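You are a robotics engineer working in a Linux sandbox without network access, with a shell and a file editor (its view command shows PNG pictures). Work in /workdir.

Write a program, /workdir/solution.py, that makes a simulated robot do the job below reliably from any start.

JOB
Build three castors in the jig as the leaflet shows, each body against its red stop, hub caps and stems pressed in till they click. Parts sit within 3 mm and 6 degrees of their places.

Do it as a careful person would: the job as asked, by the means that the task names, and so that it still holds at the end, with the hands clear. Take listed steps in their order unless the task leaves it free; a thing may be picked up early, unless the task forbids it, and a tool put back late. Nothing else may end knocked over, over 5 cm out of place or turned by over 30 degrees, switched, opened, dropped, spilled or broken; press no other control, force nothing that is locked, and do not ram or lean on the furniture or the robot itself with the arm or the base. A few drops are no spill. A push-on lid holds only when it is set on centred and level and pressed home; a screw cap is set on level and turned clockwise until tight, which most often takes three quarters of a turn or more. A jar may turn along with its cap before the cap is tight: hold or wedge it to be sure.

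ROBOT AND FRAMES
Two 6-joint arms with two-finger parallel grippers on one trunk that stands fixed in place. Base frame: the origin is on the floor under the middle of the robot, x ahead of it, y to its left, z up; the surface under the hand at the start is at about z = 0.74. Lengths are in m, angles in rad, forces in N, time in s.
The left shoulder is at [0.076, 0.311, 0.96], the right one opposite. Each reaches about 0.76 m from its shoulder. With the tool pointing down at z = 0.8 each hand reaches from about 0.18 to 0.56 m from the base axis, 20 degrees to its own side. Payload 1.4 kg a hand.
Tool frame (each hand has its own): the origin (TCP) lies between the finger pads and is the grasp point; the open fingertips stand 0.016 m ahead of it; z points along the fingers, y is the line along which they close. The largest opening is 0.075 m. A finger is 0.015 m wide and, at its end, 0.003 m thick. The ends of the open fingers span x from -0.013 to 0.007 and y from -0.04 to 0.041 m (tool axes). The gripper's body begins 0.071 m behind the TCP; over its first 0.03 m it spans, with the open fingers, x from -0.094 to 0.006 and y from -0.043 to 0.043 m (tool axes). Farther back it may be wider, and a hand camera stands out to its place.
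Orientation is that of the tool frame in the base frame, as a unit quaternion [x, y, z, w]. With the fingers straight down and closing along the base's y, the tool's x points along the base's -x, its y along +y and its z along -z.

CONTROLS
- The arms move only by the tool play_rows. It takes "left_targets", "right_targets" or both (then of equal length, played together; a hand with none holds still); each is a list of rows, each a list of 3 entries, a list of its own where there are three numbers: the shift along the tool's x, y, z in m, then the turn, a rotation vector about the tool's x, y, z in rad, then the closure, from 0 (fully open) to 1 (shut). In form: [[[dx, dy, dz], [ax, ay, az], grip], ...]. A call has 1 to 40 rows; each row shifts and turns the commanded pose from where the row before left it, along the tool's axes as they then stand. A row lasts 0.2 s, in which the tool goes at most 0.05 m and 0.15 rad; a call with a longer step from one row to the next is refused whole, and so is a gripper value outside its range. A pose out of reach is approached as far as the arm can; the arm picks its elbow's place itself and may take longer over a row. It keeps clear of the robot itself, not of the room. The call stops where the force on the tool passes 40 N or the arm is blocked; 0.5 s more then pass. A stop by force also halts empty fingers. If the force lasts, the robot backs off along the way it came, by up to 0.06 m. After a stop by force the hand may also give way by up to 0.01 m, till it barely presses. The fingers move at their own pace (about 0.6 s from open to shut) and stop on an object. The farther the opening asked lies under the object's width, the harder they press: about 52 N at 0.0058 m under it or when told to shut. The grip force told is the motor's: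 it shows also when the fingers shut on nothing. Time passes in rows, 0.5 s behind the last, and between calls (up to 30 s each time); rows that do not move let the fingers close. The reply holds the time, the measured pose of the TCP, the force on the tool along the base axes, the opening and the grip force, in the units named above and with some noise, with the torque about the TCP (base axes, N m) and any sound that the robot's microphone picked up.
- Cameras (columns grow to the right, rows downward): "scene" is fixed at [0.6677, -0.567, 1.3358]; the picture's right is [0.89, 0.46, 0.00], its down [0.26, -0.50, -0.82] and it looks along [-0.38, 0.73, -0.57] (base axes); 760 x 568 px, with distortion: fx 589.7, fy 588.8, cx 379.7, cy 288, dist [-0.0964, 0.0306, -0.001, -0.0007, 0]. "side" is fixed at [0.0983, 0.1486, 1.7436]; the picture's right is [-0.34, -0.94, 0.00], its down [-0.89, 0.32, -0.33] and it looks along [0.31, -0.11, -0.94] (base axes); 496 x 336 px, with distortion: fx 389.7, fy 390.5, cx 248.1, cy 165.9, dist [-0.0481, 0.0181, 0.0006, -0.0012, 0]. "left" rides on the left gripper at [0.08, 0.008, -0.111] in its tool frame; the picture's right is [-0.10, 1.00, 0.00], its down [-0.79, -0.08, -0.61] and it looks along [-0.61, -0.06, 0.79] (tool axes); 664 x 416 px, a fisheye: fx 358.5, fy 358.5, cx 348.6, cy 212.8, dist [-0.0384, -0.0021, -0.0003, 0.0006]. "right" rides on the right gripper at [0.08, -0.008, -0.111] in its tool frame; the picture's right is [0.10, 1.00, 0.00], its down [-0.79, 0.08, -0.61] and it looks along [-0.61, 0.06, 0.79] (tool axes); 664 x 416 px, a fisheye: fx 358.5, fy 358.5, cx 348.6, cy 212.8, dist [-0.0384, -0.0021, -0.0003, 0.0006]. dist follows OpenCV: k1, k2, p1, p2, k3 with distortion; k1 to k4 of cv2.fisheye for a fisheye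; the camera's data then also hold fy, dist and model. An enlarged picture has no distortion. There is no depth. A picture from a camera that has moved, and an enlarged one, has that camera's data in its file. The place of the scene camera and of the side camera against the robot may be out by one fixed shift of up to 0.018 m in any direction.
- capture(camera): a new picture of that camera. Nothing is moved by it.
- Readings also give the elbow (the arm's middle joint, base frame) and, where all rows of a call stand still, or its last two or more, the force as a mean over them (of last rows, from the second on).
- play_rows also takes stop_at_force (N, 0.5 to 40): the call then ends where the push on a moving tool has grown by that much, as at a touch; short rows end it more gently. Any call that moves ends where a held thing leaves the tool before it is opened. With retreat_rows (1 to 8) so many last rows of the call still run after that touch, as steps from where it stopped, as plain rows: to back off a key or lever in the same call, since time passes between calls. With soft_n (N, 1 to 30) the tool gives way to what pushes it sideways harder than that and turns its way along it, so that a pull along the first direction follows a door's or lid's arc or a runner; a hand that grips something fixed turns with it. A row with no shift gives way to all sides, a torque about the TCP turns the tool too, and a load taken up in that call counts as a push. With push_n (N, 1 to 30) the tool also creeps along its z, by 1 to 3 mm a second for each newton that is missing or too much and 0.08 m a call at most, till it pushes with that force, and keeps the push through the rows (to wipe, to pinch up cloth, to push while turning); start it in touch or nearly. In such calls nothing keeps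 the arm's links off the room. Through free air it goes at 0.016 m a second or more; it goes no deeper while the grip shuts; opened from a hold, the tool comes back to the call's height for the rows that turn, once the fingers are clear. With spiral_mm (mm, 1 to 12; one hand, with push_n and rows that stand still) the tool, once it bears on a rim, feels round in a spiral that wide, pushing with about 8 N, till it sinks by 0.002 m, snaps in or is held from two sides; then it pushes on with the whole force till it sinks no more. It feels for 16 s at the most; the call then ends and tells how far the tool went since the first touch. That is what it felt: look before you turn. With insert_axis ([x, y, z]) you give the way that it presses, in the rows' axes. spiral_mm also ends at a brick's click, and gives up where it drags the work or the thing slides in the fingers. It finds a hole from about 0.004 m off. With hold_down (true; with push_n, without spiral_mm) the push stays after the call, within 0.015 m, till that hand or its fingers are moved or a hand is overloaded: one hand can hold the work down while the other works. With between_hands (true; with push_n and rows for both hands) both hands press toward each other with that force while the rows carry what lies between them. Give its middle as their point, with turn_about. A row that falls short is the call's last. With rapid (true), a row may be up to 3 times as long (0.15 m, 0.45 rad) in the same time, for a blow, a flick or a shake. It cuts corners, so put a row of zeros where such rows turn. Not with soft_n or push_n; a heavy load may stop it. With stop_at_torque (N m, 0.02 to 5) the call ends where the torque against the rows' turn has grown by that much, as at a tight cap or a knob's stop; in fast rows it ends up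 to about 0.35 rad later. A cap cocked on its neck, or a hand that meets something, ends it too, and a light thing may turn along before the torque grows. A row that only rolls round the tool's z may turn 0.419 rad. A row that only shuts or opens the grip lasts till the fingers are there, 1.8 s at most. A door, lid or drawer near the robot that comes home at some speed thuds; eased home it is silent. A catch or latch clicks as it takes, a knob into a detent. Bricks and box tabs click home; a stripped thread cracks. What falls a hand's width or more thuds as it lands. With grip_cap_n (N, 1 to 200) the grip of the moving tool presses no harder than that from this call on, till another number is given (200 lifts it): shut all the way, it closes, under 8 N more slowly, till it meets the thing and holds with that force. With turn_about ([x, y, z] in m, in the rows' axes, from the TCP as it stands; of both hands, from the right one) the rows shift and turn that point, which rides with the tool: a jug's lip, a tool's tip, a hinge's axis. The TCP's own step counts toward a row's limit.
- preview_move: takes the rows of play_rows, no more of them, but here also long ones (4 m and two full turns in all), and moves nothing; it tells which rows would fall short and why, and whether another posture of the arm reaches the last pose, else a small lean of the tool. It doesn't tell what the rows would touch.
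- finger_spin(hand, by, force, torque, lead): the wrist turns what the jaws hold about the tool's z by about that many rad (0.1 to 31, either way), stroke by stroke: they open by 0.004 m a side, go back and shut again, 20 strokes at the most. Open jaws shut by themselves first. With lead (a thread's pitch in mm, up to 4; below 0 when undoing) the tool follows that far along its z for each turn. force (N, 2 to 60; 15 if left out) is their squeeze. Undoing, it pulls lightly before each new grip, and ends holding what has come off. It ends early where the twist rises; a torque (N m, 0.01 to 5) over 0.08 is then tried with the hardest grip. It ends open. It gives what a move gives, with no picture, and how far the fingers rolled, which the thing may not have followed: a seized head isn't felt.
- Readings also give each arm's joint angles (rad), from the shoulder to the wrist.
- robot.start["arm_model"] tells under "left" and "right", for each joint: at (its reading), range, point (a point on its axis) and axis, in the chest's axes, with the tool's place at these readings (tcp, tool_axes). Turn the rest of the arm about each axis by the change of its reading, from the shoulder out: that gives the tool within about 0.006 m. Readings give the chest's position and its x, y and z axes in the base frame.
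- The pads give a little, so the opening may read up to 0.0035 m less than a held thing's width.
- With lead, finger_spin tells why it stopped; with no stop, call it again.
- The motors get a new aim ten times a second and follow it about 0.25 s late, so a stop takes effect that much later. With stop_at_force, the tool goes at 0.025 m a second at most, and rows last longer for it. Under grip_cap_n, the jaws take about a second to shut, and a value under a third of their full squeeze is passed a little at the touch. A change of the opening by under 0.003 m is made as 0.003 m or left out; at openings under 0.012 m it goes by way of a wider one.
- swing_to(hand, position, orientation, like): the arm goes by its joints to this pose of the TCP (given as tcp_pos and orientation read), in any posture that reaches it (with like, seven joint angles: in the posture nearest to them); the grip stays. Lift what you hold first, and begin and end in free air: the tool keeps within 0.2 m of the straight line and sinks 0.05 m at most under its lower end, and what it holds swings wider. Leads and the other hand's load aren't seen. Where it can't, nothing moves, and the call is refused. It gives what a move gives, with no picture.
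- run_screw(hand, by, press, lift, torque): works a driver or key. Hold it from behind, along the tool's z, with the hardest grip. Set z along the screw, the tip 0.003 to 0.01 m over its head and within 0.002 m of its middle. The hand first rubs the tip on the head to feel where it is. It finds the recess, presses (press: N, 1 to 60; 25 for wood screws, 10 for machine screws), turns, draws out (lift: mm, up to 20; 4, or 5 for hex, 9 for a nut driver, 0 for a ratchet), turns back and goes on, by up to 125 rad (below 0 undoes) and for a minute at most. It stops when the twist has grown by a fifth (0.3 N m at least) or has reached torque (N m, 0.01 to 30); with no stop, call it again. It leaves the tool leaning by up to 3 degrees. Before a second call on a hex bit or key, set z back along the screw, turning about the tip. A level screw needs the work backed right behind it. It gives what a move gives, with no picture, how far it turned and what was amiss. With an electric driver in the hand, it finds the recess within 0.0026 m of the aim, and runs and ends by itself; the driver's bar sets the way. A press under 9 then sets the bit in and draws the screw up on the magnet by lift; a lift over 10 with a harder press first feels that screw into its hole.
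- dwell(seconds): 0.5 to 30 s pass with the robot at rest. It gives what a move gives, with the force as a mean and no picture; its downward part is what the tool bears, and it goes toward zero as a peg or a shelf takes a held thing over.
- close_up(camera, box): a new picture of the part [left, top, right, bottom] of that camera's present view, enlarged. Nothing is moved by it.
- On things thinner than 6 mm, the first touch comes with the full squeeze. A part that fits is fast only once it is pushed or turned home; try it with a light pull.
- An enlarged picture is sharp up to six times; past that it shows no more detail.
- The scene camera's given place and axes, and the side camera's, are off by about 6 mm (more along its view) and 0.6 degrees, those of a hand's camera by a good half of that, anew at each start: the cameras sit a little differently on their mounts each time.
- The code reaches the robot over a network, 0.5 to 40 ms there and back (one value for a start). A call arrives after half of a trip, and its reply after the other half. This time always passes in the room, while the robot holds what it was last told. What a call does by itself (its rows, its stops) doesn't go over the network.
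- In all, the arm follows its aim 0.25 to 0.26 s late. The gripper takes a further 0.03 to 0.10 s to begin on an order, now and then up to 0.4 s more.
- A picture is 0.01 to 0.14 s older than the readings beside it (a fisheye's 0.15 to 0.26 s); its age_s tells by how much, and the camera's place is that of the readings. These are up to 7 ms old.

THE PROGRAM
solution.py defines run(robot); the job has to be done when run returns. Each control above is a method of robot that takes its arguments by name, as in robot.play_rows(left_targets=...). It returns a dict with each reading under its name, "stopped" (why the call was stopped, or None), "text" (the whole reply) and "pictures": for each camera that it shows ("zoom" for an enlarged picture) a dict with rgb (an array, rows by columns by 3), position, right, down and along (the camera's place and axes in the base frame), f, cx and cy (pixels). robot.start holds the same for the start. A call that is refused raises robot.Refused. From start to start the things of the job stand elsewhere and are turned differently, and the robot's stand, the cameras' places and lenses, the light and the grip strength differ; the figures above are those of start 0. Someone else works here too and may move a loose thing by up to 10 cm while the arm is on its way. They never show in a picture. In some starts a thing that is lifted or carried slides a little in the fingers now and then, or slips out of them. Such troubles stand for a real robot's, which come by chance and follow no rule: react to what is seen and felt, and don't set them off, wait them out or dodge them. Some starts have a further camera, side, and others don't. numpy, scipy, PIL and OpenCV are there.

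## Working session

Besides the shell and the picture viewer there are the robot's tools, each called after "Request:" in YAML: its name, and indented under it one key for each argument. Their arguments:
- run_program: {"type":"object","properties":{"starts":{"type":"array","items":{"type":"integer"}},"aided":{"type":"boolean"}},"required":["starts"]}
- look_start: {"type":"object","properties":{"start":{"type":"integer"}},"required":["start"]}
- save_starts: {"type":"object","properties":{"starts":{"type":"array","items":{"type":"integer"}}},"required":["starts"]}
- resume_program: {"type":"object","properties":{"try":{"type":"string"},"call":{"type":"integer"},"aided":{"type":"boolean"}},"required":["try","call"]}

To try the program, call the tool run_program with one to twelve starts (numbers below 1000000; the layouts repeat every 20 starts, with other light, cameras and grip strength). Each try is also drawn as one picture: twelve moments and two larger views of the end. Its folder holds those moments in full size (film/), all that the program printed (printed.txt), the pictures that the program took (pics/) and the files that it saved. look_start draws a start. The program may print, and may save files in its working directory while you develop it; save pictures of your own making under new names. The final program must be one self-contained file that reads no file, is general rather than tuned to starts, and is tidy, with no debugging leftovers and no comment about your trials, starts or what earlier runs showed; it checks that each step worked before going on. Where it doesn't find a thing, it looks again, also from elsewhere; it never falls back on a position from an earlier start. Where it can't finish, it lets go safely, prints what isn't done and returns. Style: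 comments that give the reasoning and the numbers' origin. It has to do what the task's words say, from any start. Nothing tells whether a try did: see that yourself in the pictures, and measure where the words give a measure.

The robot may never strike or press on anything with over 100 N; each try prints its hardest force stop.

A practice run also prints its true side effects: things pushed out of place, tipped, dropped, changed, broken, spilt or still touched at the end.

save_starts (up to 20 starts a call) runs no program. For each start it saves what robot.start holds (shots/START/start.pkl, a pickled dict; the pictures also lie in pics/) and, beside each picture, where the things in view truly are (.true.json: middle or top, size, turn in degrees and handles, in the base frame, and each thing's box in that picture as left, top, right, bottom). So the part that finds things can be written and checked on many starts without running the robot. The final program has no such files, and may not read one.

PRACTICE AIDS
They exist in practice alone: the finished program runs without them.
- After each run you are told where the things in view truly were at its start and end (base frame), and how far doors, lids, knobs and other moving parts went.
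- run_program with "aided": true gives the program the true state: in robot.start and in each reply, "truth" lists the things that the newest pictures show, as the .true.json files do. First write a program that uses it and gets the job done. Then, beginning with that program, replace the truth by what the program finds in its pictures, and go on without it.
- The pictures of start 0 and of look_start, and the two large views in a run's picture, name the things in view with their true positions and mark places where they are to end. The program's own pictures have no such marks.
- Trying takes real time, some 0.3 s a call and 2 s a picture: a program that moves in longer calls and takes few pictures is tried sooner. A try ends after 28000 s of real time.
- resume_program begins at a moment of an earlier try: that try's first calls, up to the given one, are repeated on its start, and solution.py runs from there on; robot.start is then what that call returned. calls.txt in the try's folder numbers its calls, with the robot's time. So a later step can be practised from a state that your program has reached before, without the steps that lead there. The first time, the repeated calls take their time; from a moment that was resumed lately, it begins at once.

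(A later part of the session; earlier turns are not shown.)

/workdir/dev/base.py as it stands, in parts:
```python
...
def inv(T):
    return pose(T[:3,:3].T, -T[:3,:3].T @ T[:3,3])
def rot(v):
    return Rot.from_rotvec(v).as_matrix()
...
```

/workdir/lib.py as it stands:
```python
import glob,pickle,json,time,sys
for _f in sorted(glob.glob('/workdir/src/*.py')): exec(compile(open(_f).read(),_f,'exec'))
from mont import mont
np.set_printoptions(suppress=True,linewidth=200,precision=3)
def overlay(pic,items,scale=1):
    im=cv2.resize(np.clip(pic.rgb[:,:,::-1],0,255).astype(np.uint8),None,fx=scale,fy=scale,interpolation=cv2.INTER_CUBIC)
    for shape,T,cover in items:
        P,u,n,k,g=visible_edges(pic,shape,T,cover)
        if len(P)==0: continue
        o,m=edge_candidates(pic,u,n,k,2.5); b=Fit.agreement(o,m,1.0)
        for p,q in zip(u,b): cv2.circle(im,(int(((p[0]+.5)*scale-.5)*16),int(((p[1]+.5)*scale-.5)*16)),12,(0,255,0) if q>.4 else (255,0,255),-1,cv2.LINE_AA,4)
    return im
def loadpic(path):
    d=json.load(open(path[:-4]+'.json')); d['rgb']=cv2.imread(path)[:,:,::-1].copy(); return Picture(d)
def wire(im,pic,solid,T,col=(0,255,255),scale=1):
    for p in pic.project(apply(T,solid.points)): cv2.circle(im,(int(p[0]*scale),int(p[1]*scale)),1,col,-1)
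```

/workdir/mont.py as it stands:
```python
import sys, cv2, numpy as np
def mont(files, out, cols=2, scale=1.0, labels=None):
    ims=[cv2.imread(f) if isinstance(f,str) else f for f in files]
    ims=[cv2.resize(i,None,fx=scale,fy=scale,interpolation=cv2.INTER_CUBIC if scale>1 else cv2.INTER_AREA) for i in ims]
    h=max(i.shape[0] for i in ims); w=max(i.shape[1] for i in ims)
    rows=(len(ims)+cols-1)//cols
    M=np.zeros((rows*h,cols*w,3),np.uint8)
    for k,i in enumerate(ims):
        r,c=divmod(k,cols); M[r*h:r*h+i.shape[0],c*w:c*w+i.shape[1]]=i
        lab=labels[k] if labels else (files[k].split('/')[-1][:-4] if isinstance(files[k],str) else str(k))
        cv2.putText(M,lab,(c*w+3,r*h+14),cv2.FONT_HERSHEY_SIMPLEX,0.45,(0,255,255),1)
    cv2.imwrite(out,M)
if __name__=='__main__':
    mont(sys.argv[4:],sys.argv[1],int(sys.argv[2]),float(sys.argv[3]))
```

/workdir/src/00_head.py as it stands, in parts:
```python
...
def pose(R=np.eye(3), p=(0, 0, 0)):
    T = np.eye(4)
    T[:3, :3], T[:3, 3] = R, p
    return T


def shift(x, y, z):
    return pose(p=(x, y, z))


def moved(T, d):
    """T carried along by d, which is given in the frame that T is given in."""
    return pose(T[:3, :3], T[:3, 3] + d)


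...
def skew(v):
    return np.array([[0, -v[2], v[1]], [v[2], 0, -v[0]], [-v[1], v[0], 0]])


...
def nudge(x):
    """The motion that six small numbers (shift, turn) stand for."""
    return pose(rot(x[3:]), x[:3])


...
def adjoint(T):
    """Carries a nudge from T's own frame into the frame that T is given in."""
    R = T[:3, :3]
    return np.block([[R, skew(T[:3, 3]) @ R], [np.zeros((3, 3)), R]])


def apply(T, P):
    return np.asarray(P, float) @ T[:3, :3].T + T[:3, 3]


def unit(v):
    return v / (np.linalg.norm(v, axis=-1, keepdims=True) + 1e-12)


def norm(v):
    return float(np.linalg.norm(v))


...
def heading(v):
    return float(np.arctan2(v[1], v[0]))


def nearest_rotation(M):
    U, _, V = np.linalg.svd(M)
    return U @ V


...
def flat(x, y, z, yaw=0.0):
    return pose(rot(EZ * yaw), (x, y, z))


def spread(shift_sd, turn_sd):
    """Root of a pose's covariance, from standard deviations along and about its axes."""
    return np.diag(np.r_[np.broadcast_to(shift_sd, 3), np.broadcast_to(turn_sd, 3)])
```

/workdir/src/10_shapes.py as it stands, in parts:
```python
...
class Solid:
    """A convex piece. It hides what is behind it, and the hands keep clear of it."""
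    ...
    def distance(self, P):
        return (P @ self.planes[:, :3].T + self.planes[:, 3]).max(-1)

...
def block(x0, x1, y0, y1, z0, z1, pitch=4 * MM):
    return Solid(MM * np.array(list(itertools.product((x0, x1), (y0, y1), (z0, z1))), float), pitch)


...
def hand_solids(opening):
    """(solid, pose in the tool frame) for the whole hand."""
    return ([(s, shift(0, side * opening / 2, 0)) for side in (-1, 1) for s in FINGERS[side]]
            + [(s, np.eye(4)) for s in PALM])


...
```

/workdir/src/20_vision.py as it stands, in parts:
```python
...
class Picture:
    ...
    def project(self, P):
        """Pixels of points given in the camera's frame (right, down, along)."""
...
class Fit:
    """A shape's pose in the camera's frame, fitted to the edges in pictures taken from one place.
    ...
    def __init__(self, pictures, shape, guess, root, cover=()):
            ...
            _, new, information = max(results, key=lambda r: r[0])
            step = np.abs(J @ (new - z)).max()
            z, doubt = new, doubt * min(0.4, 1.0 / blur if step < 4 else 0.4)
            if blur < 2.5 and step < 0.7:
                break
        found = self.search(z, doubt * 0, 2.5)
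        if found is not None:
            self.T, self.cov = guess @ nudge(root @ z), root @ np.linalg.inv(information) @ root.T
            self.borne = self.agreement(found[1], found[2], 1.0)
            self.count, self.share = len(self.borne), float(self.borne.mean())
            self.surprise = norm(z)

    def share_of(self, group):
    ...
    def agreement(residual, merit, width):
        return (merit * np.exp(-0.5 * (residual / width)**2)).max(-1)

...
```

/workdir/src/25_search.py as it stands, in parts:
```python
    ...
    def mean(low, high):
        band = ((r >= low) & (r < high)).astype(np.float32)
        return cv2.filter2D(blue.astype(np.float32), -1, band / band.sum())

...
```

View /workdir/tmp/m.png

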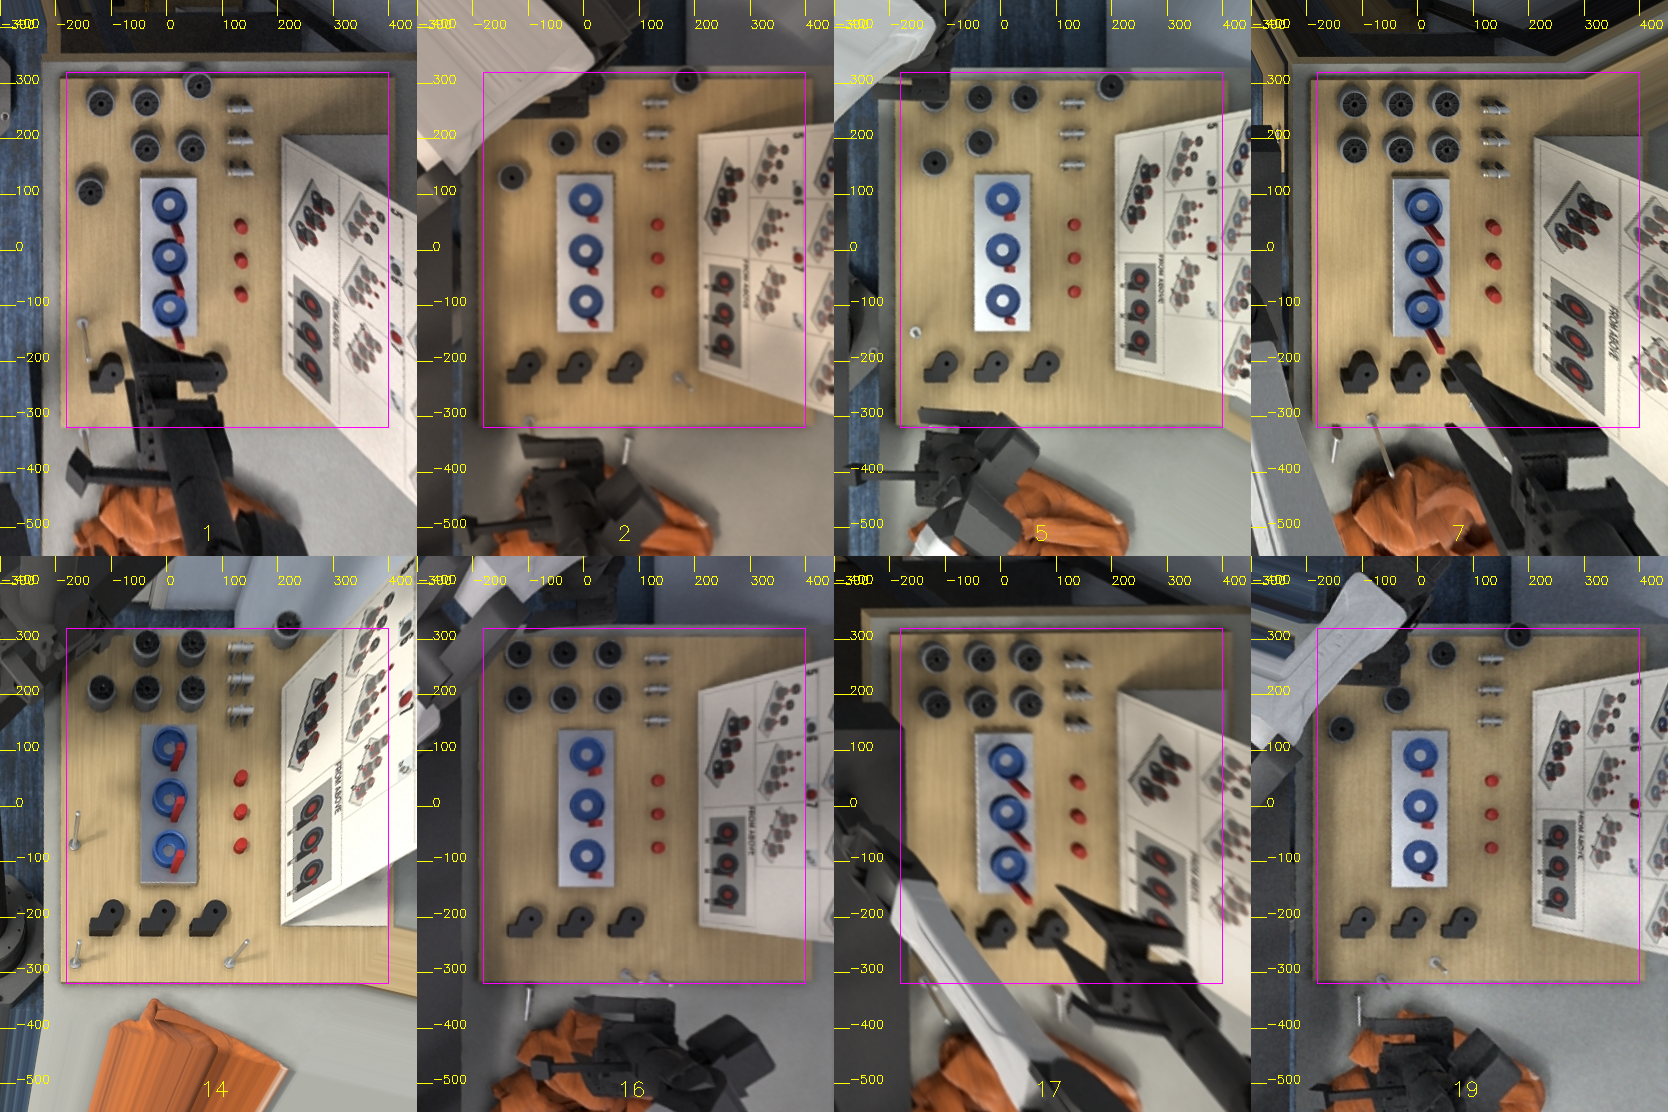

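```bash
cd /workdir && cat > src/30_arm.py <<'E'

# ---------------------------------------------------------------- arms

JOINTS = [0, 1, 3, 4, 5, 6]                    # of the seven that are read, the third is a dummy
STRAIGHT = np.array([0, 0, 0, 0, np.pi / 2, 0])
FINGERS_DOWN = np.diag([-1.0, 1.0, -1.0])
STIFFNESS = np.array([80, 80, 80, 10, 10, 10])  # N m/rad: motor torque over lag, pressing on the board
FRICTION = np.array([3.5, 10, 9, 6, 7, 7]) * 1e-3    # rad by which a sliding joint trails its aim
STICKING = 4e-3                                # rad more that a resting joint needs to break away
FLEX = np.array([1.5, 1.5, 1.5, 9, 12, 12]) * 1e-3   # rad/(N m) that a link gives behind its motor
PLAY = np.array([2.5, 0.7, 0.7, 1.2, 1.5, 1.0]) * 1e-3   # rad of backlash and such that no model tells


class Trouble(Exception):
    """A step did not go as it should have."""


class Stopped(Trouble):
    """The robot ended a move early."""


class Linkage:
    """An arm as its readings describe it, in the chest's frame: a turret, three parallel joints, a wrist."""

    def __init__(self, model):
        at, point, axis, ends = (np.array(model[k], float)[JOINTS] for k in ('at', 'point', 'axis', 'range'))
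        tool = nearest_rotation(np.transpose(model['tool_axes']))
        self.foot = np.r_[point[0, :2], point[1, 2]]
        self.inset = norm(point[1] - self.foot)
        self.upper, self.fore = norm(point[2] - point[1]), norm(point[3] - point[2])
        side = np.cross(EZ, unit((point[3] - self.foot) * [1, 1, 0]))
        link = rot(side * at[1:4].sum()) @ EZ
        self.sign = np.sign([axis[0, 2], *(axis[1:4] @ side), axis[4] @ np.cross(link, side), -axis[5] @ tool[:, 2]])
        forearm = point[3] - point[2]
        self.crook = np.arctan2(forearm @ np.cross(side, EZ), forearm[2]) - at[1] - at[2]
        self.link = (point[4] - point[3]) @ link
        self.offset = tool.T @ (model['tcp'] - point[3] - self.link * link)
        self.low, self.high = np.sort((ends - STRAIGHT[:, None]) * self.sign[:, None]).T

    def angles(self, read):
        return self.sign * (np.array(read)[JOINTS] - STRAIGHT)

    def forward(self, a):
        """The tool's pose, and the axis of each joint and a point on it."""
        turret = rot(EZ * a[0])
        slopes = np.cumsum(a[1:4]) + [0, self.crook, 0]
        steps = (np.outer(np.sin(slopes), turret[:, 0]) + np.outer(np.cos(slopes), EZ)) * np.c_[[self.upper, self.fore, self.link]]
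        points = np.cumsum(np.vstack([self.foot, self.inset * turret[:, 0], steps, np.zeros(3)]), 0)
        pitched = turret @ rot(EY * (slopes[2] - np.pi))
        leaned = pitched @ rot(EX * a[4])
        R = leaned @ rot(EZ * a[5]) @ FINGERS_DOWN
        axes = np.array([EZ, *[turret[:, 1]] * 3, pitched[:, 0], leaned[:, 2]])
        return pose(R, points[5] + R @ self.offset), axes, points

    def inverse(self, T):
        """The angles that put the tool there, with the elbow up; None beyond the arm's length."""
        centre = T[:3, 3] - T[:3, :3] @ self.offset - self.foot
        turret = heading(centre)
        M = rot(-EZ * turret) @ T[:3, :3] @ FINGERS_DOWN
        slope = np.pi + np.arctan2(M[0, 2], M[2, 2])
        out = np.hypot(*centre[:2]) - self.inset - self.link * np.sin(slope)
        up = centre[2] - self.link * np.cos(slope)
        c = (out**2 + up**2 - self.upper**2 - self.fore**2) / (2 * self.upper * self.fore)
        if abs(c) > 0.999:
            return None
        bend = np.arccos(c)
        shoulder = np.arctan2(out, up) - np.arctan2(self.fore * np.sin(bend), self.upper + self.fore * c)
        elbow = bend - self.crook
        return np.array([turret, shoulder, elbow, slope - shoulder - elbow,
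                         -np.arcsin(np.clip(M[1, 2], -1, 1)), np.arctan2(M[1, 0], M[1, 1])])

    def room(self, a):
        """How far the nearest joint is from its end; the stretched elbow counts as an end."""
        return min((a - self.low).min(), (self.high - a).min(), a[2] + self.crook - 0.25)

    def weight(self, a):
        """Gravity's torque on each joint, from rough masses; the calibration takes up their errors."""
        T, axes, p = self.forward(a)
        centres = np.array([(p[1] + p[2]) / 2, (p[2] + p[3]) / 2, p[4], p[5], apply(T, (-0.04, 0, -0.09))])
        masses = np.array([1.3, 1.0, 0.45, 0.4, 0.7])
        beyond = np.triu(np.ones((6, 5)), -1) * masses
        arms = beyond @ centres - beyond.sum(1)[:, None] * p
        return (np.cross(arms, -9.81 * EZ) * axes).sum(1)


class Calibration:
    """Where the hand truly is in the jig's frame, learnt from every picture that shows the jig.

    The unknowns are the chest's pose (6), the zero of each joint (6), how much more each link sags
    than usual (6) and the camera's place on the hand (6).
    """

    def __init__(self, linkage, chest, mount):
        self.linkage, self.chest_guess, self.mount_guess = linkage, chest, mount
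        self.prior = np.diag(np.r_[0.03, 0.03, 0.015, 0.003, 0.003, 0.08, 0.015, 0.025, 0.025, 0.04, 0.04, 0.06,
                                   FLEX * 0.5, [3 * MM] * 3, [0.3 * DEG] * 3]**2)
        self.sightings = []
        self.adopt(np.zeros(24), self.prior)

    def adopt(self, x, cov):
        self.x, self.cov = x, cov
        self.chest, self.mount = self.chest_guess @ nudge(x[:6]), self.mount_guess @ nudge(x[18:])

    def set_mount(self, mount, cov):
        self.mount_guess, self.prior[18:, 18:] = mount, cov
        self.adopt(np.r_[self.x[:18], np.zeros(6)], self.prior)

    def error(self, weight):
        return self.x[6:12] + (FLEX + self.x[12:18]) * weight

    def frames(self, a, weight=None):
        """The tool's pose, and each joint's twist (shift of the jig's origin, turn) as a column."""
        T, axes, points = self.linkage.forward(a + self.error(self.linkage.weight(a) if weight is None else weight))
        axes = axes @ self.chest[:3, :3].T
        return self.chest @ T, np.hstack([np.cross(apply(self.chest, points), axes), axes]).T

    def solve(self, T):
        a = self.linkage.inverse(inv(self.chest) @ T)
        return None if a is None else a - self.error(self.linkage.weight(a - self.x[6:12]))

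    def linear(self, a, weight):
        T, twists = self.frames(a, weight)
        camera = T @ self.mount
        H = np.hstack([adjoint(self.chest), twists, twists * weight, adjoint(camera)])
        return camera, H, (twists * PLAY**2) @ twists.T

    def camera(self, a):
        """The camera's pose at these readings, and its covariance as a twist of the jig's frame."""
        camera, H, play = self.linear(a, self.linkage.weight(a))
        return camera, H @ self.cov @ H.T + play

    def learn(self, a, camera, cov):
        self.sightings.append((a, self.linkage.weight(a), camera, cov))
        for _ in range(4 if len(self.sightings) < 8 else 1):
            information = np.linalg.inv(self.prior)
            pull = -information @ self.x
            for a, weight, seen, cov in self.sightings:
                expected, H, play = self.linear(a, weight)
                miss = gap(np.eye(4), seen @ inv(expected))
                W = np.linalg.inv(cov + play)
                if len(self.sightings) > 4:
                    W /= 1 + miss @ W @ miss / 30    # a wild sighting counts for little
                information, pull = information + H.T @ W @ H, pull + H.T @ W @ miss
            cov = np.linalg.inv(information)
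            self.adopt(self.x + cov @ pull, cov)


class Arm:
    """Moves one arm by aims for its joints, since friction, stiffness and sag are all a matter of joints."""

    def __init__(self, robot, side):
        self.robot, self.side = robot, side
        self.linkage = Linkage(robot.start['arm_model'][side])
        self.chest = pose(nearest_rotation(np.transpose(robot.start['chest axes'])), robot.start['chest position'])
        self.read(robot.start)
        self.aim, self.in_step = self.angles.copy(), False
        self.lens = Picture(robot.start['pictures'][side])
        self.calibration = Calibration(self.linkage, self.chest, inv(self.read_pose) @ self.lens.read_pose)
        self.drift = np.eye(4)       # what the last picture showed beyond the calibration
        self.bias = np.zeros(6)      # the middle of each joint's friction band
        self.closure, self.squeeze = 0.0, 200
        self.held, self.grasp = None, None

    def read(self, reply):
        self.reply = reply
        self.opening = reply[self.side + '_opening']
        self.read_pose = pose(Rotation.from_quat(reply[self.side + '_orientation']).as_matrix(), reply[self.side + '_tcp_pos'])
        # The angles are rounded to 1 mrad, the TCP to 0.1 mm: it gives the long links another digit.
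        a = self.linkage.angles(reply[self.side + '_joint angles'])
        T, axes, points = self.linkage.forward(a)
        J = np.cross(axes, T[:3, 3] - points).T
        miss = apply(inv(self.chest), self.read_pose[:3, 3]) - T[:3, 3]
        self.angles = a + J.T @ np.linalg.solve(J @ J.T + 0.02 * np.eye(3), miss)

    def tool(self, a=None):
        return self.drift @ self.calibration.frames(self.angles if a is None else a)[0]

    def solve(self, T, room=0.03):
        a = self.calibration.solve(inv(self.drift) @ T)
        return a if a is not None and self.linkage.room(a) > room else None

    def levers(self, point):
        """How a point of the hand moves, and how the hand turns, for each joint."""
        twists = self.calibration.frames(self.angles)[1]
        return np.vstack([twists[:3] - skew(point) @ twists[3:], twists[3:]])

    def get_in_step(self):
        """Rows are relative to a commanded pose that no reading tells; swing_to sets it outright."""
        self.aim = self.angles + self.bias
        T = self.chest @ self.linkage.forward(self.aim)[0]
        self.read(self.robot.swing_to(hand=self.side, position=T[:3, 3].tolist(),
                                      orientation=Rotation.from_matrix(T[:3, :3]).as_quat().tolist(),
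                                      like=self.reply[self.side + '_joint angles']))
        self.in_step = True

    def play(self, aims, closures=None, rest=1):
        """One row for each aim, then rows of rest. Returns all that the robot said."""
        aims = list(aims) + [aims[-1] if len(aims) else self.aim] * rest
        closures = list(closures or [self.closure])
        closures += closures[-1:] * (len(aims) - len(closures))
        poses = [self.linkage.forward(a)[0] for a in [self.aim] + aims]
        rows = []
        for A, B, closure in zip(poses, poses[1:], closures):
            step = gap(A, B)
            parts = int(max(norm(step[:3]) / 0.048, norm(step[3:]) / 0.145)) + 1
            between = [A @ nudge(step * k / parts) for k in range(parts + 1)]
            rows += [[*gap(P, Q).reshape(2, 3).tolist(), closure] for P, Q in zip(between, between[1:])]
        self.closure, self.aim, text = closures[-1], aims[-1].copy(), ''
        for first in range(0, len(rows), 40):
            self.read(self.robot.play_rows(**{self.side + '_targets': rows[first:first + 40]}, grip_cap_n=self.squeeze))
            text += self.reply['text']
            if self.reply['stopped']:
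                self.aim, self.in_step = self.angles + self.bias, False
                raise Stopped(self.reply['stopped'])
        return text

    def leaning(self):
        """Where each joint stands in its friction band, from -1 to 1."""
        return np.clip((self.aim - self.angles - self.bias) / FRICTION, -1, 1)

    def follow(self, path, pace=30 * MM, free=True, closure=None):
        """Goes through these angles at up to `pace` a row, each aim ahead of its joint by the friction."""
        path = np.array([self.angles, *path])
        # A joint's turn is counted as the way it takes the tool; the wrist's somewhat more, for the turn itself.
        way = np.r_[0, np.cumsum(np.abs(np.diff(path, axis=0) * [0.5, 0.45, 0.4, 0.3, 0.3, 0.25]).max(1) + 1e-9)]
        rows = int(way[-1] / pace * 1.5) + 2
        marks = way[-1] * (1 - np.cos(np.linspace(0, np.pi, rows + 1))) / 2
        points = np.column_stack([np.interp(marks, way, column) for column in path.T])
        leaning, aims = self.leaning(), []
        for before, point in zip(points, points[1:]):
            leaning = np.clip(leaning + (point - before) / 1.5e-3, -1, 1)
            aims.append(point + self.bias + leaning * FRICTION)
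        text = self.play(aims, None if closure is None else [closure], rest=2)
        if free:
            slid = np.abs(points[-1] - points[len(points) // 2]) > 0.01
            self.bias += 0.5 * slid * np.clip(points[-1] - self.angles, -0.01, 0.01)
        return text

    def line(self, start, end):
        """The angles along a straight line of the tool."""
        step = gap(start, end)
        count = int(max(norm(step[:3]) / 0.01, norm(step[3:]) / 0.05)) + 1
        path = [self.solve(start @ nudge(step * k / count), 0.0) for k in range(1, count + 1)]
        if any(a is None for a in path):
            raise Trouble('the way leads out of reach')
        return path

    def glide(self, T, pace=10 * MM, free=True):
        return self.follow(self.line(self.tool(), T), pace, free)

    def trim(self, turns):
        """Turns some joints by a few mrad. Where that is too little to break away, or backward, the joint
        first backs off and then comes in from the same side as before, which repeats within 1 mrad."""
        leaning = self.leaning()
        way = np.where(leaning < 0, -1, 1)
        active = np.abs(turns) > 0.6e-3
        aim = self.aim + active * (turns + (way - leaning) * FRICTION)
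        back = active * (turns * way < STICKING + 1e-3) * way * (2 * FRICTION + 2 * STICKING)
        self.play([aim - back * k for k in ((1, 1, 1, 0.5, 0.2, 0) if back.any() else (0,))], rest=2)

    def relax(self):
        """Takes any load off the hand, so that it stays where it is when the fingers let go."""
        self.play(np.linspace(self.aim, self.angles + self.bias, 3)[1:], rest=0)

    def set_opening(self, opening):
        closure = float(np.clip(1 - opening / WIDEST, 0, 1))
        self.play([self.aim] * 3, [closure], rest=0)

    def pushing(self, point, force):
        """How far beyond their place the joints are to be aimed to push with this force at this point.

        The wrist is so soft (0.2 N/mm sideways) that a push by a shifted tool pose would twist the work."""
        return (self.levers(point)[:3].T @ force) * (1 / STIFFNESS + FLEX)

    def load(self, point):
        """The force that the hand exerts at this point, from the joints' lag; friction blurs it by 2 N."""
        lag = self.aim - self.angles - self.bias
        J = self.levers(point)[:3].T / (STIFFNESS * FRICTION)[:, None]
        return np.linalg.lstsq(J, lag / FRICTION, rcond=None)[0]
E
cat > t1.py <<'E'
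exec(open('lib.py').read())
class R: pass
for s in (0,7):
  r=R(); r.start=pickle.load(open(f'shots/{s}/start.pkl','rb'))
  for side in('left','right'):
    a=Arm(r,side); k=a.linkage
    print(side,k.sign,k.inset,k.upper,k.fore,k.link,k.crook,k.offset*1e3,k.low,k.high)
    print(' fk',gap(a.chest@k.forward(a.angles)[0],a.read_pose)*1e3,'ik',(k.inverse(k.forward(a.angles)[0])-a.angles)*1e3,k.weight(a.angles))
for s in(0,5,14):
  log=pickle.load(open(f'runs/006_start{s}/log.pkl','rb')); r=R(); r.start=dict(log[0]['start'],pictures=pickle.load(open(f'shots/{s}/start.pkl','rb'))['pictures'])
  A={sd:Arm(r,sd) for sd in('left','right')}; e=[]; E=[]
  for sd in A: A[sd].calibration=Calibration(A[sd].linkage,inv(log[0]['Tj'])@A[sd].chest,A[sd].calibration.mount)
  D=pickle.load(open('tmp/cal.pkl','rb'))[s][1]; n=0; t0=time.time()
  for l in log[1:]:
    a=A[l['side']]
    if 'cmd' in l: a.read(l['r']); e.append(gap(a.chest@a.linkage.forward(a.angles)[0],a.read_pose)*1e3)
    else:
        d=D[n]; n+=1; C=inv(log[0]['Tj'])@d['Tc']; B=adjoint(C); cov=B@d['cov']@B.T
        P,pc=a.calibration.camera(a.angles); m=gap(np.eye(4),C@inv(P)); X=inv(a.calibration.mount); g=gap(P@X,C@X)
        E.append('%.1f/%.2f/%.0f'%(norm(g[:3])*1e3,norm(g[3:])/DEG,m@np.linalg.solve(pc+cov,m)))
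        if d['share']>.5: a.calibration.learn(a.angles,C,cov)
  print(np.mean(e,0),np.std(e,0),time.time()-t0); print(' '.join(E[:16]),'...',' '.join(E[-12:]))
E
python3 t1.py
```

```text
left [-1.  1.  1.  1.  1.  1.] 0.020030227157973028 0.2639513212696614 0.2522320756763501 0.07404931851545156 -0.2402813055058528 [ 44.052   0.077 166.225] [-3.019 -1.536  0.035 -1.536 -1.536 -2.059] [2.583 2.059 3.054 1.536 1.536 2.059]
 fk [ 0.055 -0.013 -0.045  0.211  1.255  0.399] ik [-0. -0. -0.  0.  0.  0.] [ 0.     5.762  5.056 -0.012 -0.022  0.   ]
right [ 1.  1.  1.  1. -1. -1.] 0.019982242116439286 0.2640238436202306 0.2522498761149349 0.07396573102679888 -0.24006584091530314 [ 43.95   -0.061 166.282] [-2.583 -1.536  0.035 -1.536 -1.536 -2.059] [3.019 2.059 3.054 1.536 1.536 2.059]
 fk [ 0.015 -0.012 -0.011  0.035 -0.044  2.007] ik [ 0.  0.  0. -0. -0. -0.] [ 0.     7.02   5.027 -0.016 -0.013  0.   ]
left [-1.  1.  1.  1.  1.  1.] 0.01997223072167955 0.2640042613292445 0.2522917755298416 0.07403676527064634 -0.24009180766554783 [ 44.023   0.013 166.262] [-3.019 -1.536  0.035 -1.536 -1.536 -2.059] [2.583 2.059 3.054 1.536 1.536 2.059]
 fk [-0.028 -0.018  0.034 -0.774  0.507 -0.035] ik [-0. -0.  0.  0.  0.  0.] [ 0.     6.896  5.067 -0.004  0.005  0.   ]
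right [ 1.  1.  1.  1. -1. -1.] 0.020008498194517242 0.26396276252532286 0.25225687304808964 0.07399144624896606 -0.24008125218959941 [ 43.99    0.038 166.31 ] [-2.583 -1.536  0.035 -1.536 -1.536 -2.059] [3.019 2.059 3.054 1.536 1.536 2.059]
 fk [-0.001 -0.036 -0.039  0.932  0.087 -0.344] ik [ 0.  0. -0. -0.  0.  0.] [ 0.     6.747  5.04  -0.012 -0.018  0.   ]
[-0.015  0.002  0.017  0.037  0.212  0.156] [0.028 0.032 0.031 0.847 0.804 1.046] 0.26567959785461426
8.6/3.11/1 2.8/0.24/1 3.0/1.07/4 0.5/0.20/0 0.6/0.30/1 2.7/0.29/5 1.8/0.59/4 0.6/0.36/1 2.3/0.27/4 1.2/0.42/2 1.4/0.36/3 2.0/0.51/4 0.9/0.19/1 0.8/0.76/5 1.8/0.22/4 0.8/0.32/3 ... 11.8/2.33/1 11.7/0.98/5 1.0/0.14/1 1.9/0.64/4 1.6/0.48/6 1.3/0.03/1 1.0/0.44/3 1.1/0.13/1 1.5/0.15/2 1.6/0.38/4 0.5/0.17/1 1.4/0.52/2
[ 0.013  0.01  -0.018  0.023 -0.306  0.109] [0.03  0.034 0.037 0.992 0.933 1.099] 0.26894330978393555
3.3/3.26/1 1.4/0.32/1 3.5/0.24/2 1.5/0.73/11 1.9/0.35/2 1.1/0.36/2 1.1/0.10/1 1.9/0.34/3 2.1/0.46/7 1.3/0.35/3 0.9/0.25/2 1.4/0.40/4 0.7/0.28/1 1.5/0.38/3 1.8/0.46/4 1.1/0.13/2 ... 12.8/4.56/2 4.8/0.53/2 4.0/0.27/6 3.7/0.41/6 0.5/0.35/2 2.5/0.43/3 3.3/0.33/2 1.9/0.50/4 1.1/0.51/2 1.8/0.23/2 3.5/0.86/7 1.1/0.70/5
[-0.014 -0.     0.007 -0.033  0.238  0.255] [0.025 0.032 0.03  0.986 1.006 1.218] 0.26498937606811523
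8.1/2.94/1 5.2/0.59/5 1.1/0.19/1 2.6/0.15/4 2.2/0.27/4 0.8/0.36/2 0.9/0.18/1 1.5/0.33/4 1.6/0.24/3 0.8/0.35/4 1.3/0.41/4 0.7/0.48/3 1.3/0.28/2 1.0/0.34/2 1.4/0.25/3 0.8/0.16/2 ... 12.2/5.22/2 4.1/0.58/9 15.8/0.73/100 6.3/0.96/25 1.7/0.24/2 3.3/0.68/16 1.9/0.30/3 8.6/0.74/32 1.9/0.15/4 2.3/0.47/7 1.7/0.43/2 2.1/0.16/3
```

```bash
cd /workdir && cat > src/40_bench.py <<'E'

# ---------------------------------------------------------------- the bench
# From here on all poses are in the jig's frame. The board, which carries the jig and the leaflet's
# stand, was measured in pictures from above.

BOARD_X, BOARD_Y = (-190 * MM, 410 * MM), (-315 * MM, 315 * MM)
GROUND = [block(-190, 410, -315, 315, -40, 0, 9), block(-900, 900, -900, 900, -60, -BOARD / MM, 9)]
LEAFLET = Solid(MM * np.array([(x, y, z) for y in (-220, 215) for x, z in ((200, 0), (410, 0), (410, 330), (380, 330))]), 15 * MM)
# Whatever else lies on the table keeps a hand's width from the board; it is taken as 7 cm high.
CLUTTER = block(-400, 600, -800, -420, -10, 70, 20 * MM)
# The forks of a stem's cradle, in the frame of the stem (x down).
FORKS = [block(0, 17, -9, 9, z, z + 4, 2 * MM) for z in (13, 38)]

UPRIGHT = np.eye(4)
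CRADLED = pose(rot(EY * np.pi / 2), (0, 0, 17 * MM))


def toppled(rim, end, length):
    """The lie of a round thing that rests on the rim of its head and on its end; its z points along x."""
    slope = np.arctan2(rim - end, length)
    return pose(rot(EY * (np.pi / 2 + slope)), (0, 0, rim * np.cos(slope)))


AXLE_LYING = toppled(10 * MM, 4 * MM, 60 * MM)


def ground(p):
    on_board = BOARD_X[0] < p[0] < BOARD_X[1] and BOARD_Y[0] < p[1] < BOARD_Y[1]
    return 0.0 if on_board else -BOARD


def clearance(moving, fixed, enough):
    """The least gap between two lists of (solid, pose), or `enough` if it is more."""
    if not moving or not fixed:
        return enough
    centres, radii = zip(*[(np.array([apply(T, s.middle) for s, T in items]), np.array([s.radius for s, _ in items]))
                           for items in (moving, fixed)])
    apart = np.linalg.norm(centres[0][:, None] - centres[1], axis=2) - radii[0][:, None] - radii[1]
    least = enough
    for i, j in np.argwhere(apart < enough):
        (a, A), (b, B) = moving[i], fixed[j]
        D = inv(B) @ A
        if b.distance(apply(D, a.middle)) - a.radius < least:
            least = min(least, b.distance(apply(D, a.points)).min())
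            if len(b.points) > 8:
                least = min(least, a.distance(apply(inv(D), b.points)).min())
    return least


def root_of(cov):
    values, vectors = np.linalg.eigh(cov)
    return vectors * np.sqrt(np.maximum(values, 0))


class Thing:
    """A loose part: its pose T as last seen, and how it lies on a level surface at height `level`."""

    def __init__(self, shape, place, lie=UPRIGHT):
        self.shape, self.nest = shape, None
        self.rest(place, lie)

    def rest(self, place, lie):
        self.T, self.lie, self.level = place @ lie, lie, place[2, 3]

    def place(self):
        """The level frame under the thing."""
        P = self.T @ inv(self.lie)
        return flat(*P[:2, 3], self.level, heading(P[:3, 0]))

    def solids(self, T=None):
        return [(s, self.T if T is None else T) for s in self.shape.solids]

    def forks(self):
        return [(s, self.T) for s in FORKS] if self.lie is CRADLED else []


class View:
    """What a hand's camera sees from where it stands. If the jig shows, it sets the camera's pose right."""

    def __init__(self, bench, arm, wide=True, close=None):
        self.bench, self.arm = bench, arm
        self.camera, self.cov = arm.calibration.camera(arm.angles)
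        self.pictures = [self.take()] if wide else []
        if close is not None:
            self.pictures.append(self.take(close))
        self.jig = Fit(self.pictures, JIG, inv(self.camera), 1.3 * root_of(self.cov), self.cover(jig=False))
        self.anchored = self.jig.count >= 40 and self.jig.share > 0.55
        if self.anchored:
            self.anchor(self.jig, learn=wide)
        arm.drift = self.camera @ inv(arm.calibration.camera(arm.angles)[0])
        note('view', self)  # DEV

    def anchor(self, fit, learn):
        self.camera, self.cov = inv(fit.T), fit.cov
        if learn:
            self.arm.calibration.learn(self.arm.angles, self.camera, fit.own_cov)

    def take(self, points=None):
        arm = self.arm
        if points is None:
            return Picture(arm.robot.capture(camera=arm.side)['pictures'][arm.side])
        u = arm.lens.project(apply(inv(self.camera), points))
        half = float(np.clip(np.ptp(u, axis=0).max() / 2 + 12, 56, arm.lens.height / 2 - 2))
        middle = np.clip((u.min(0) + u.max(0)) / 2, half + 1, np.array([arm.lens.width, arm.lens.height]) - half - 1)
        box = np.r_[middle - half, middle + half].round().astype(int).tolist()
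        return Picture(arm.robot.close_up(camera=arm.side, box=box)['pictures']['zoom'])

    def cover(self, but=None, jig=True):
        """All that may stand in the way of the view, in the camera's frame."""
        arm, back = self.arm, inv(self.camera)
        tool = inv(arm.calibration.mount)
        items = [(s, tool @ T) for s, T in hand_solids(arm.opening)[:7]]
        if arm.held is not None and arm.held is not but:
            items += arm.held.solids(tool @ arm.grasp)
        others = [item for thing in self.bench.loose() if thing is not but for item in thing.solids()]
        if jig:
            rings = [] if but is not None and but.shape is AXLE else JIG.rings
            others += [(s, np.eye(4)) for s in JIG.solids[1:] + rings]
        return items + [(s, back @ T) for s, T in others]

    def fit(self, thing, T, root):
        """Fits a thing that should be at T, unsure by `root` along and about the jig's axes."""
        own = adjoint(pose(T[:3, :3].T)) @ root
        both = np.c_[own, adjoint(inv(T)) @ root_of(self.cov)]
        fit = Fit(self.pictures, thing.shape, inv(self.camera) @ T, root_of(both @ both.T), self.cover(thing))
        fit.seen = self.camera @ fit.T
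        note('fit', self, fit)  # DEV
        return fit

    def resting(self, thing, sd, yaw_sd=4 * DEG):
        """Looks for a thing where it was last; if it is there, its pose is brought up to date."""
        fit = self.fit(thing, thing.place() @ thing.lie, spread([sd, sd, 0.3 * MM], [0.3 * DEG, 0.3 * DEG, yaw_sd]))
        if borne_out(fit):
            thing.T = fit.seen
        return borne_out(fit)

    def in_hand(self):
        """Measures how the held thing sits in the fingers. The pads fix it sideways; it may slide or pivot."""
        arm = self.arm
        tool = inv(arm.calibration.mount)
        back = adjoint(inv(arm.grasp) @ shift(0, 0, 10 * MM))
        for scale in (1, 3):
            root = back @ spread(np.array([1.2 * scale, 0.4, 1.2 * scale]) * MM, np.array([1, 2 * scale, scale]) * DEG)
            fit = Fit(self.pictures, arm.held.shape, tool @ arm.grasp, root, self.cover(arm.held, jig=False)[:7])
            note('held', self, fit)  # DEV
            if borne_out(fit):
                arm.grasp = arm.calibration.mount @ fit.T
                return True
        return False


def borne_out(fit):
    return fit.count >= 20 and fit.share > 0.42


def corners(items):
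    return np.vstack([apply(T, s.corners) for s, T in items])


class Bench:
    """All that is known to stand on the table."""

    def __init__(self, arms):
        self.arms, self.things = arms, []
        self.fixtures = [(s, np.eye(4)) for s in GROUND + [LEAFLET, CLUTTER] + JIG.solids + JIG.rings]

    def loose(self):
        return [t for t in self.things if all(t is not arm.held for arm in self.arms)]

    def obstacles(self, arm, but=None):
        items = list(self.fixtures)
        for thing in self.loose():
            items += thing.forks() + (thing.solids() if thing is not but else [])
        for other in self.arms:
            if other is not arm:
                items += self.hand(other, other.tool(), other.opening)
        return items

    @staticmethod
    def hand(arm, T, opening):
        items = [(s, T @ P) for s, P in hand_solids(opening)]
        return items + (arm.held.solids(T @ arm.grasp) if arm.held is not None else [])

    def raised(self, arm, a, height):
        """The angles with the hand that much higher, drawn in towards the shoulder if need be."""
        T = moved(arm.tool(a), EZ * height)
        inward = unit((apply(arm.calibration.chest, arm.linkage.foot) - T[:3, 3]) * [1, 1, 0])
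        for back in np.arange(0, 0.15, 0.01):
            b = arm.solve(moved(T, inward * back))
            if b is not None:
                return b
        return a

    def travel(self, arm, goal, opening=None):
        """Takes the arm to these angles by the lowest way that is clear, so that nothing can fall far."""
        if not arm.in_step:
            arm.get_in_step()
        obstacles = self.obstacles(arm)
        widest = max(arm.opening, opening or 0)
        start, routes = arm.angles, []
        heights = [arm.tool(a)[2, 3] for a in (start, goal)]
        for level in [-1] + list(np.arange(min(heights) + 0.02, 0.26, 0.02)):
            via = [self.raised(arm, a, level - z) if level > z else a for a, z in zip((start, goal), heights)]
            path = [start, *via, goal]
            samples = [a for p, q in zip(path, path[1:]) for a in np.linspace(p, q, int(np.abs(q - p).max() / 0.03) + 2)[1:]]
            poses = np.array([arm.tool(a) for a in samples])
            ends = [arm.tool(a)[:3, 3] for a in (start, goal)]
            spare = 0.0
            for T in poses:
                # Near its ends the way is as tight as they are; in between the hand trails by a centimetre.
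                wanted = min(16 * MM, 0.3 * min(norm(T[:3, 3] - end) for end in ends))
                spare = min(spare, clearance(self.hand(arm, T, widest), obstacles, wanted) - wanted)
                if routes and spare < routes[-1][0]:
                    break
            else:
                routes.append((spare, path))
            if spare >= 0:
                break
        spare, path = routes[-1]
        if spare < -12 * MM:
            raise Trouble('no clear way for the hand')
        arm.follow(path[1:], closure=None if opening is None else float(np.clip(1 - opening / WIDEST, 0, 1)))
E
python3 - <<'E'
s=open('/workdir/src/20_vision.py').read()
s=s.replace("""            self.borne = self.agreement(found[1], found[2], 1.0)
""","""            # The same without the guess, for what the pictures tell by themselves.
            self.own_cov = root @ np.linalg.inv(information - 0.999 * np.eye(len(z))) @ root.T
            self.borne = self.agreement(found[1], found[2], 1.0)
""").replace("            self.surprise = norm(z)\n","")
open('/workdir/src/20_vision.py','w').write(s)
E
python3 - <<'E'
import pickle,numpy as np
for s in range(20):
    st=pickle.load(open(f'/workdir/shots/{s}/start.pkl','rb')); print(s,st['left_tcp_pos'],st['right_tcp_pos'],st['chest position'],st['left_joint angles'][0],st['right_joint angles'][0])
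E
```

```text
0 [0.2569, 0.4716, 0.9938] [0.3063, -0.1326, 1.0028] [-0.0001, -0.0001, 0.96] -0.613 0.524
1 [0.3444, 0.1889, 0.9689] [0.3043, -0.1302, 0.9687] [-0.0001, 0.0001, 0.9599] 0.323 0.531
2 [0.2382, 0.4936, 0.9669] [0.2663, -0.0621, 0.9686] [-0.0002, 0.0002, 0.96] -0.71 0.763
3 [0.3378, 0.205, 0.9685] [0.3212, -0.0939, 0.9691] [-0.0001, -0.0, 0.96] 0.29 0.597
4 [0.2377, 0.4912, 0.9682] [0.2584, -0.0909, 1.0006] [-0.0001, 0.0001, 0.9602] -0.705 0.716
5 [0.2114, 0.5178, 0.9675] [0.2708, -0.021, 0.9693] [0.0002, -0.0001, 0.96] -0.834 0.827
6 [0.3154, 0.2377, 0.968] [0.2677, -0.055, 0.9689] [0.0001, -0.0002, 0.9601] 0.206 0.773
7 [0.337, 0.2094, 0.9691] [0.3019, -0.1407, 1.0008] [-0.0001, 0.0001, 0.96] 0.278 0.504
8 [0.3053, 0.1381, 0.9689] [0.3075, -0.1318, 0.9689] [0.0, -0.0001, 0.96] 0.513 0.525
9 [0.2508, 0.4767, 0.9668] [0.3193, -0.094, 0.9693] [-0.0, -0.0, 0.9598] -0.641 0.593
10 [0.2543, 0.4687, 1.015] [0.3112, -0.1202, 0.9694] [0.0, -0.0001, 0.9601] -0.609 0.543
11 [0.2312, 0.5011, 0.9941] [0.2659, -0.063, 1.0164] [-0.0001, -0.0003, 0.9602] -0.745 0.761
12 [0.257, 0.4721, 0.9891] [0.3202, -0.0916, 0.9691] [-0.0001, 0.0001, 0.9599] -0.618 0.599
13 [0.2628, 0.4591, 1.0031] [0.2993, -0.1421, 0.9683] [0.0001, -0.0, 0.9599] -0.569 0.506
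14 [0.2965, 0.1549, 1.0042] [0.2649, -0.0682, 0.9691] [-0.0001, -0.0001, 0.9599] 0.48 0.75
15 [0.3373, 0.2065, 0.9685] [0.2625, -0.0714, 0.997] [-0.0001, -0.0001, 0.96] 0.284 0.745
16 [0.2416, 0.485, 0.9674] [0.3145, -0.1107, 0.9692] [-0.0, -0.0, 0.96] -0.682 0.562
17 [0.3148, 0.2395, 0.9685] [0.3172, -0.1074, 0.9686] [-0.0001, -0.0001, 0.9601] 0.204 0.572
18 [0.29, 0.1651, 0.9996] [0.3104, -0.12, 0.9687] [0.0, -0.0001, 0.9599] 0.454 0.545
19 [0.2044, 0.5153, 0.9682] [0.2682, -0.0465, 0.9696] [0.0, -0.0001, 0.96] -0.848 0.785
```

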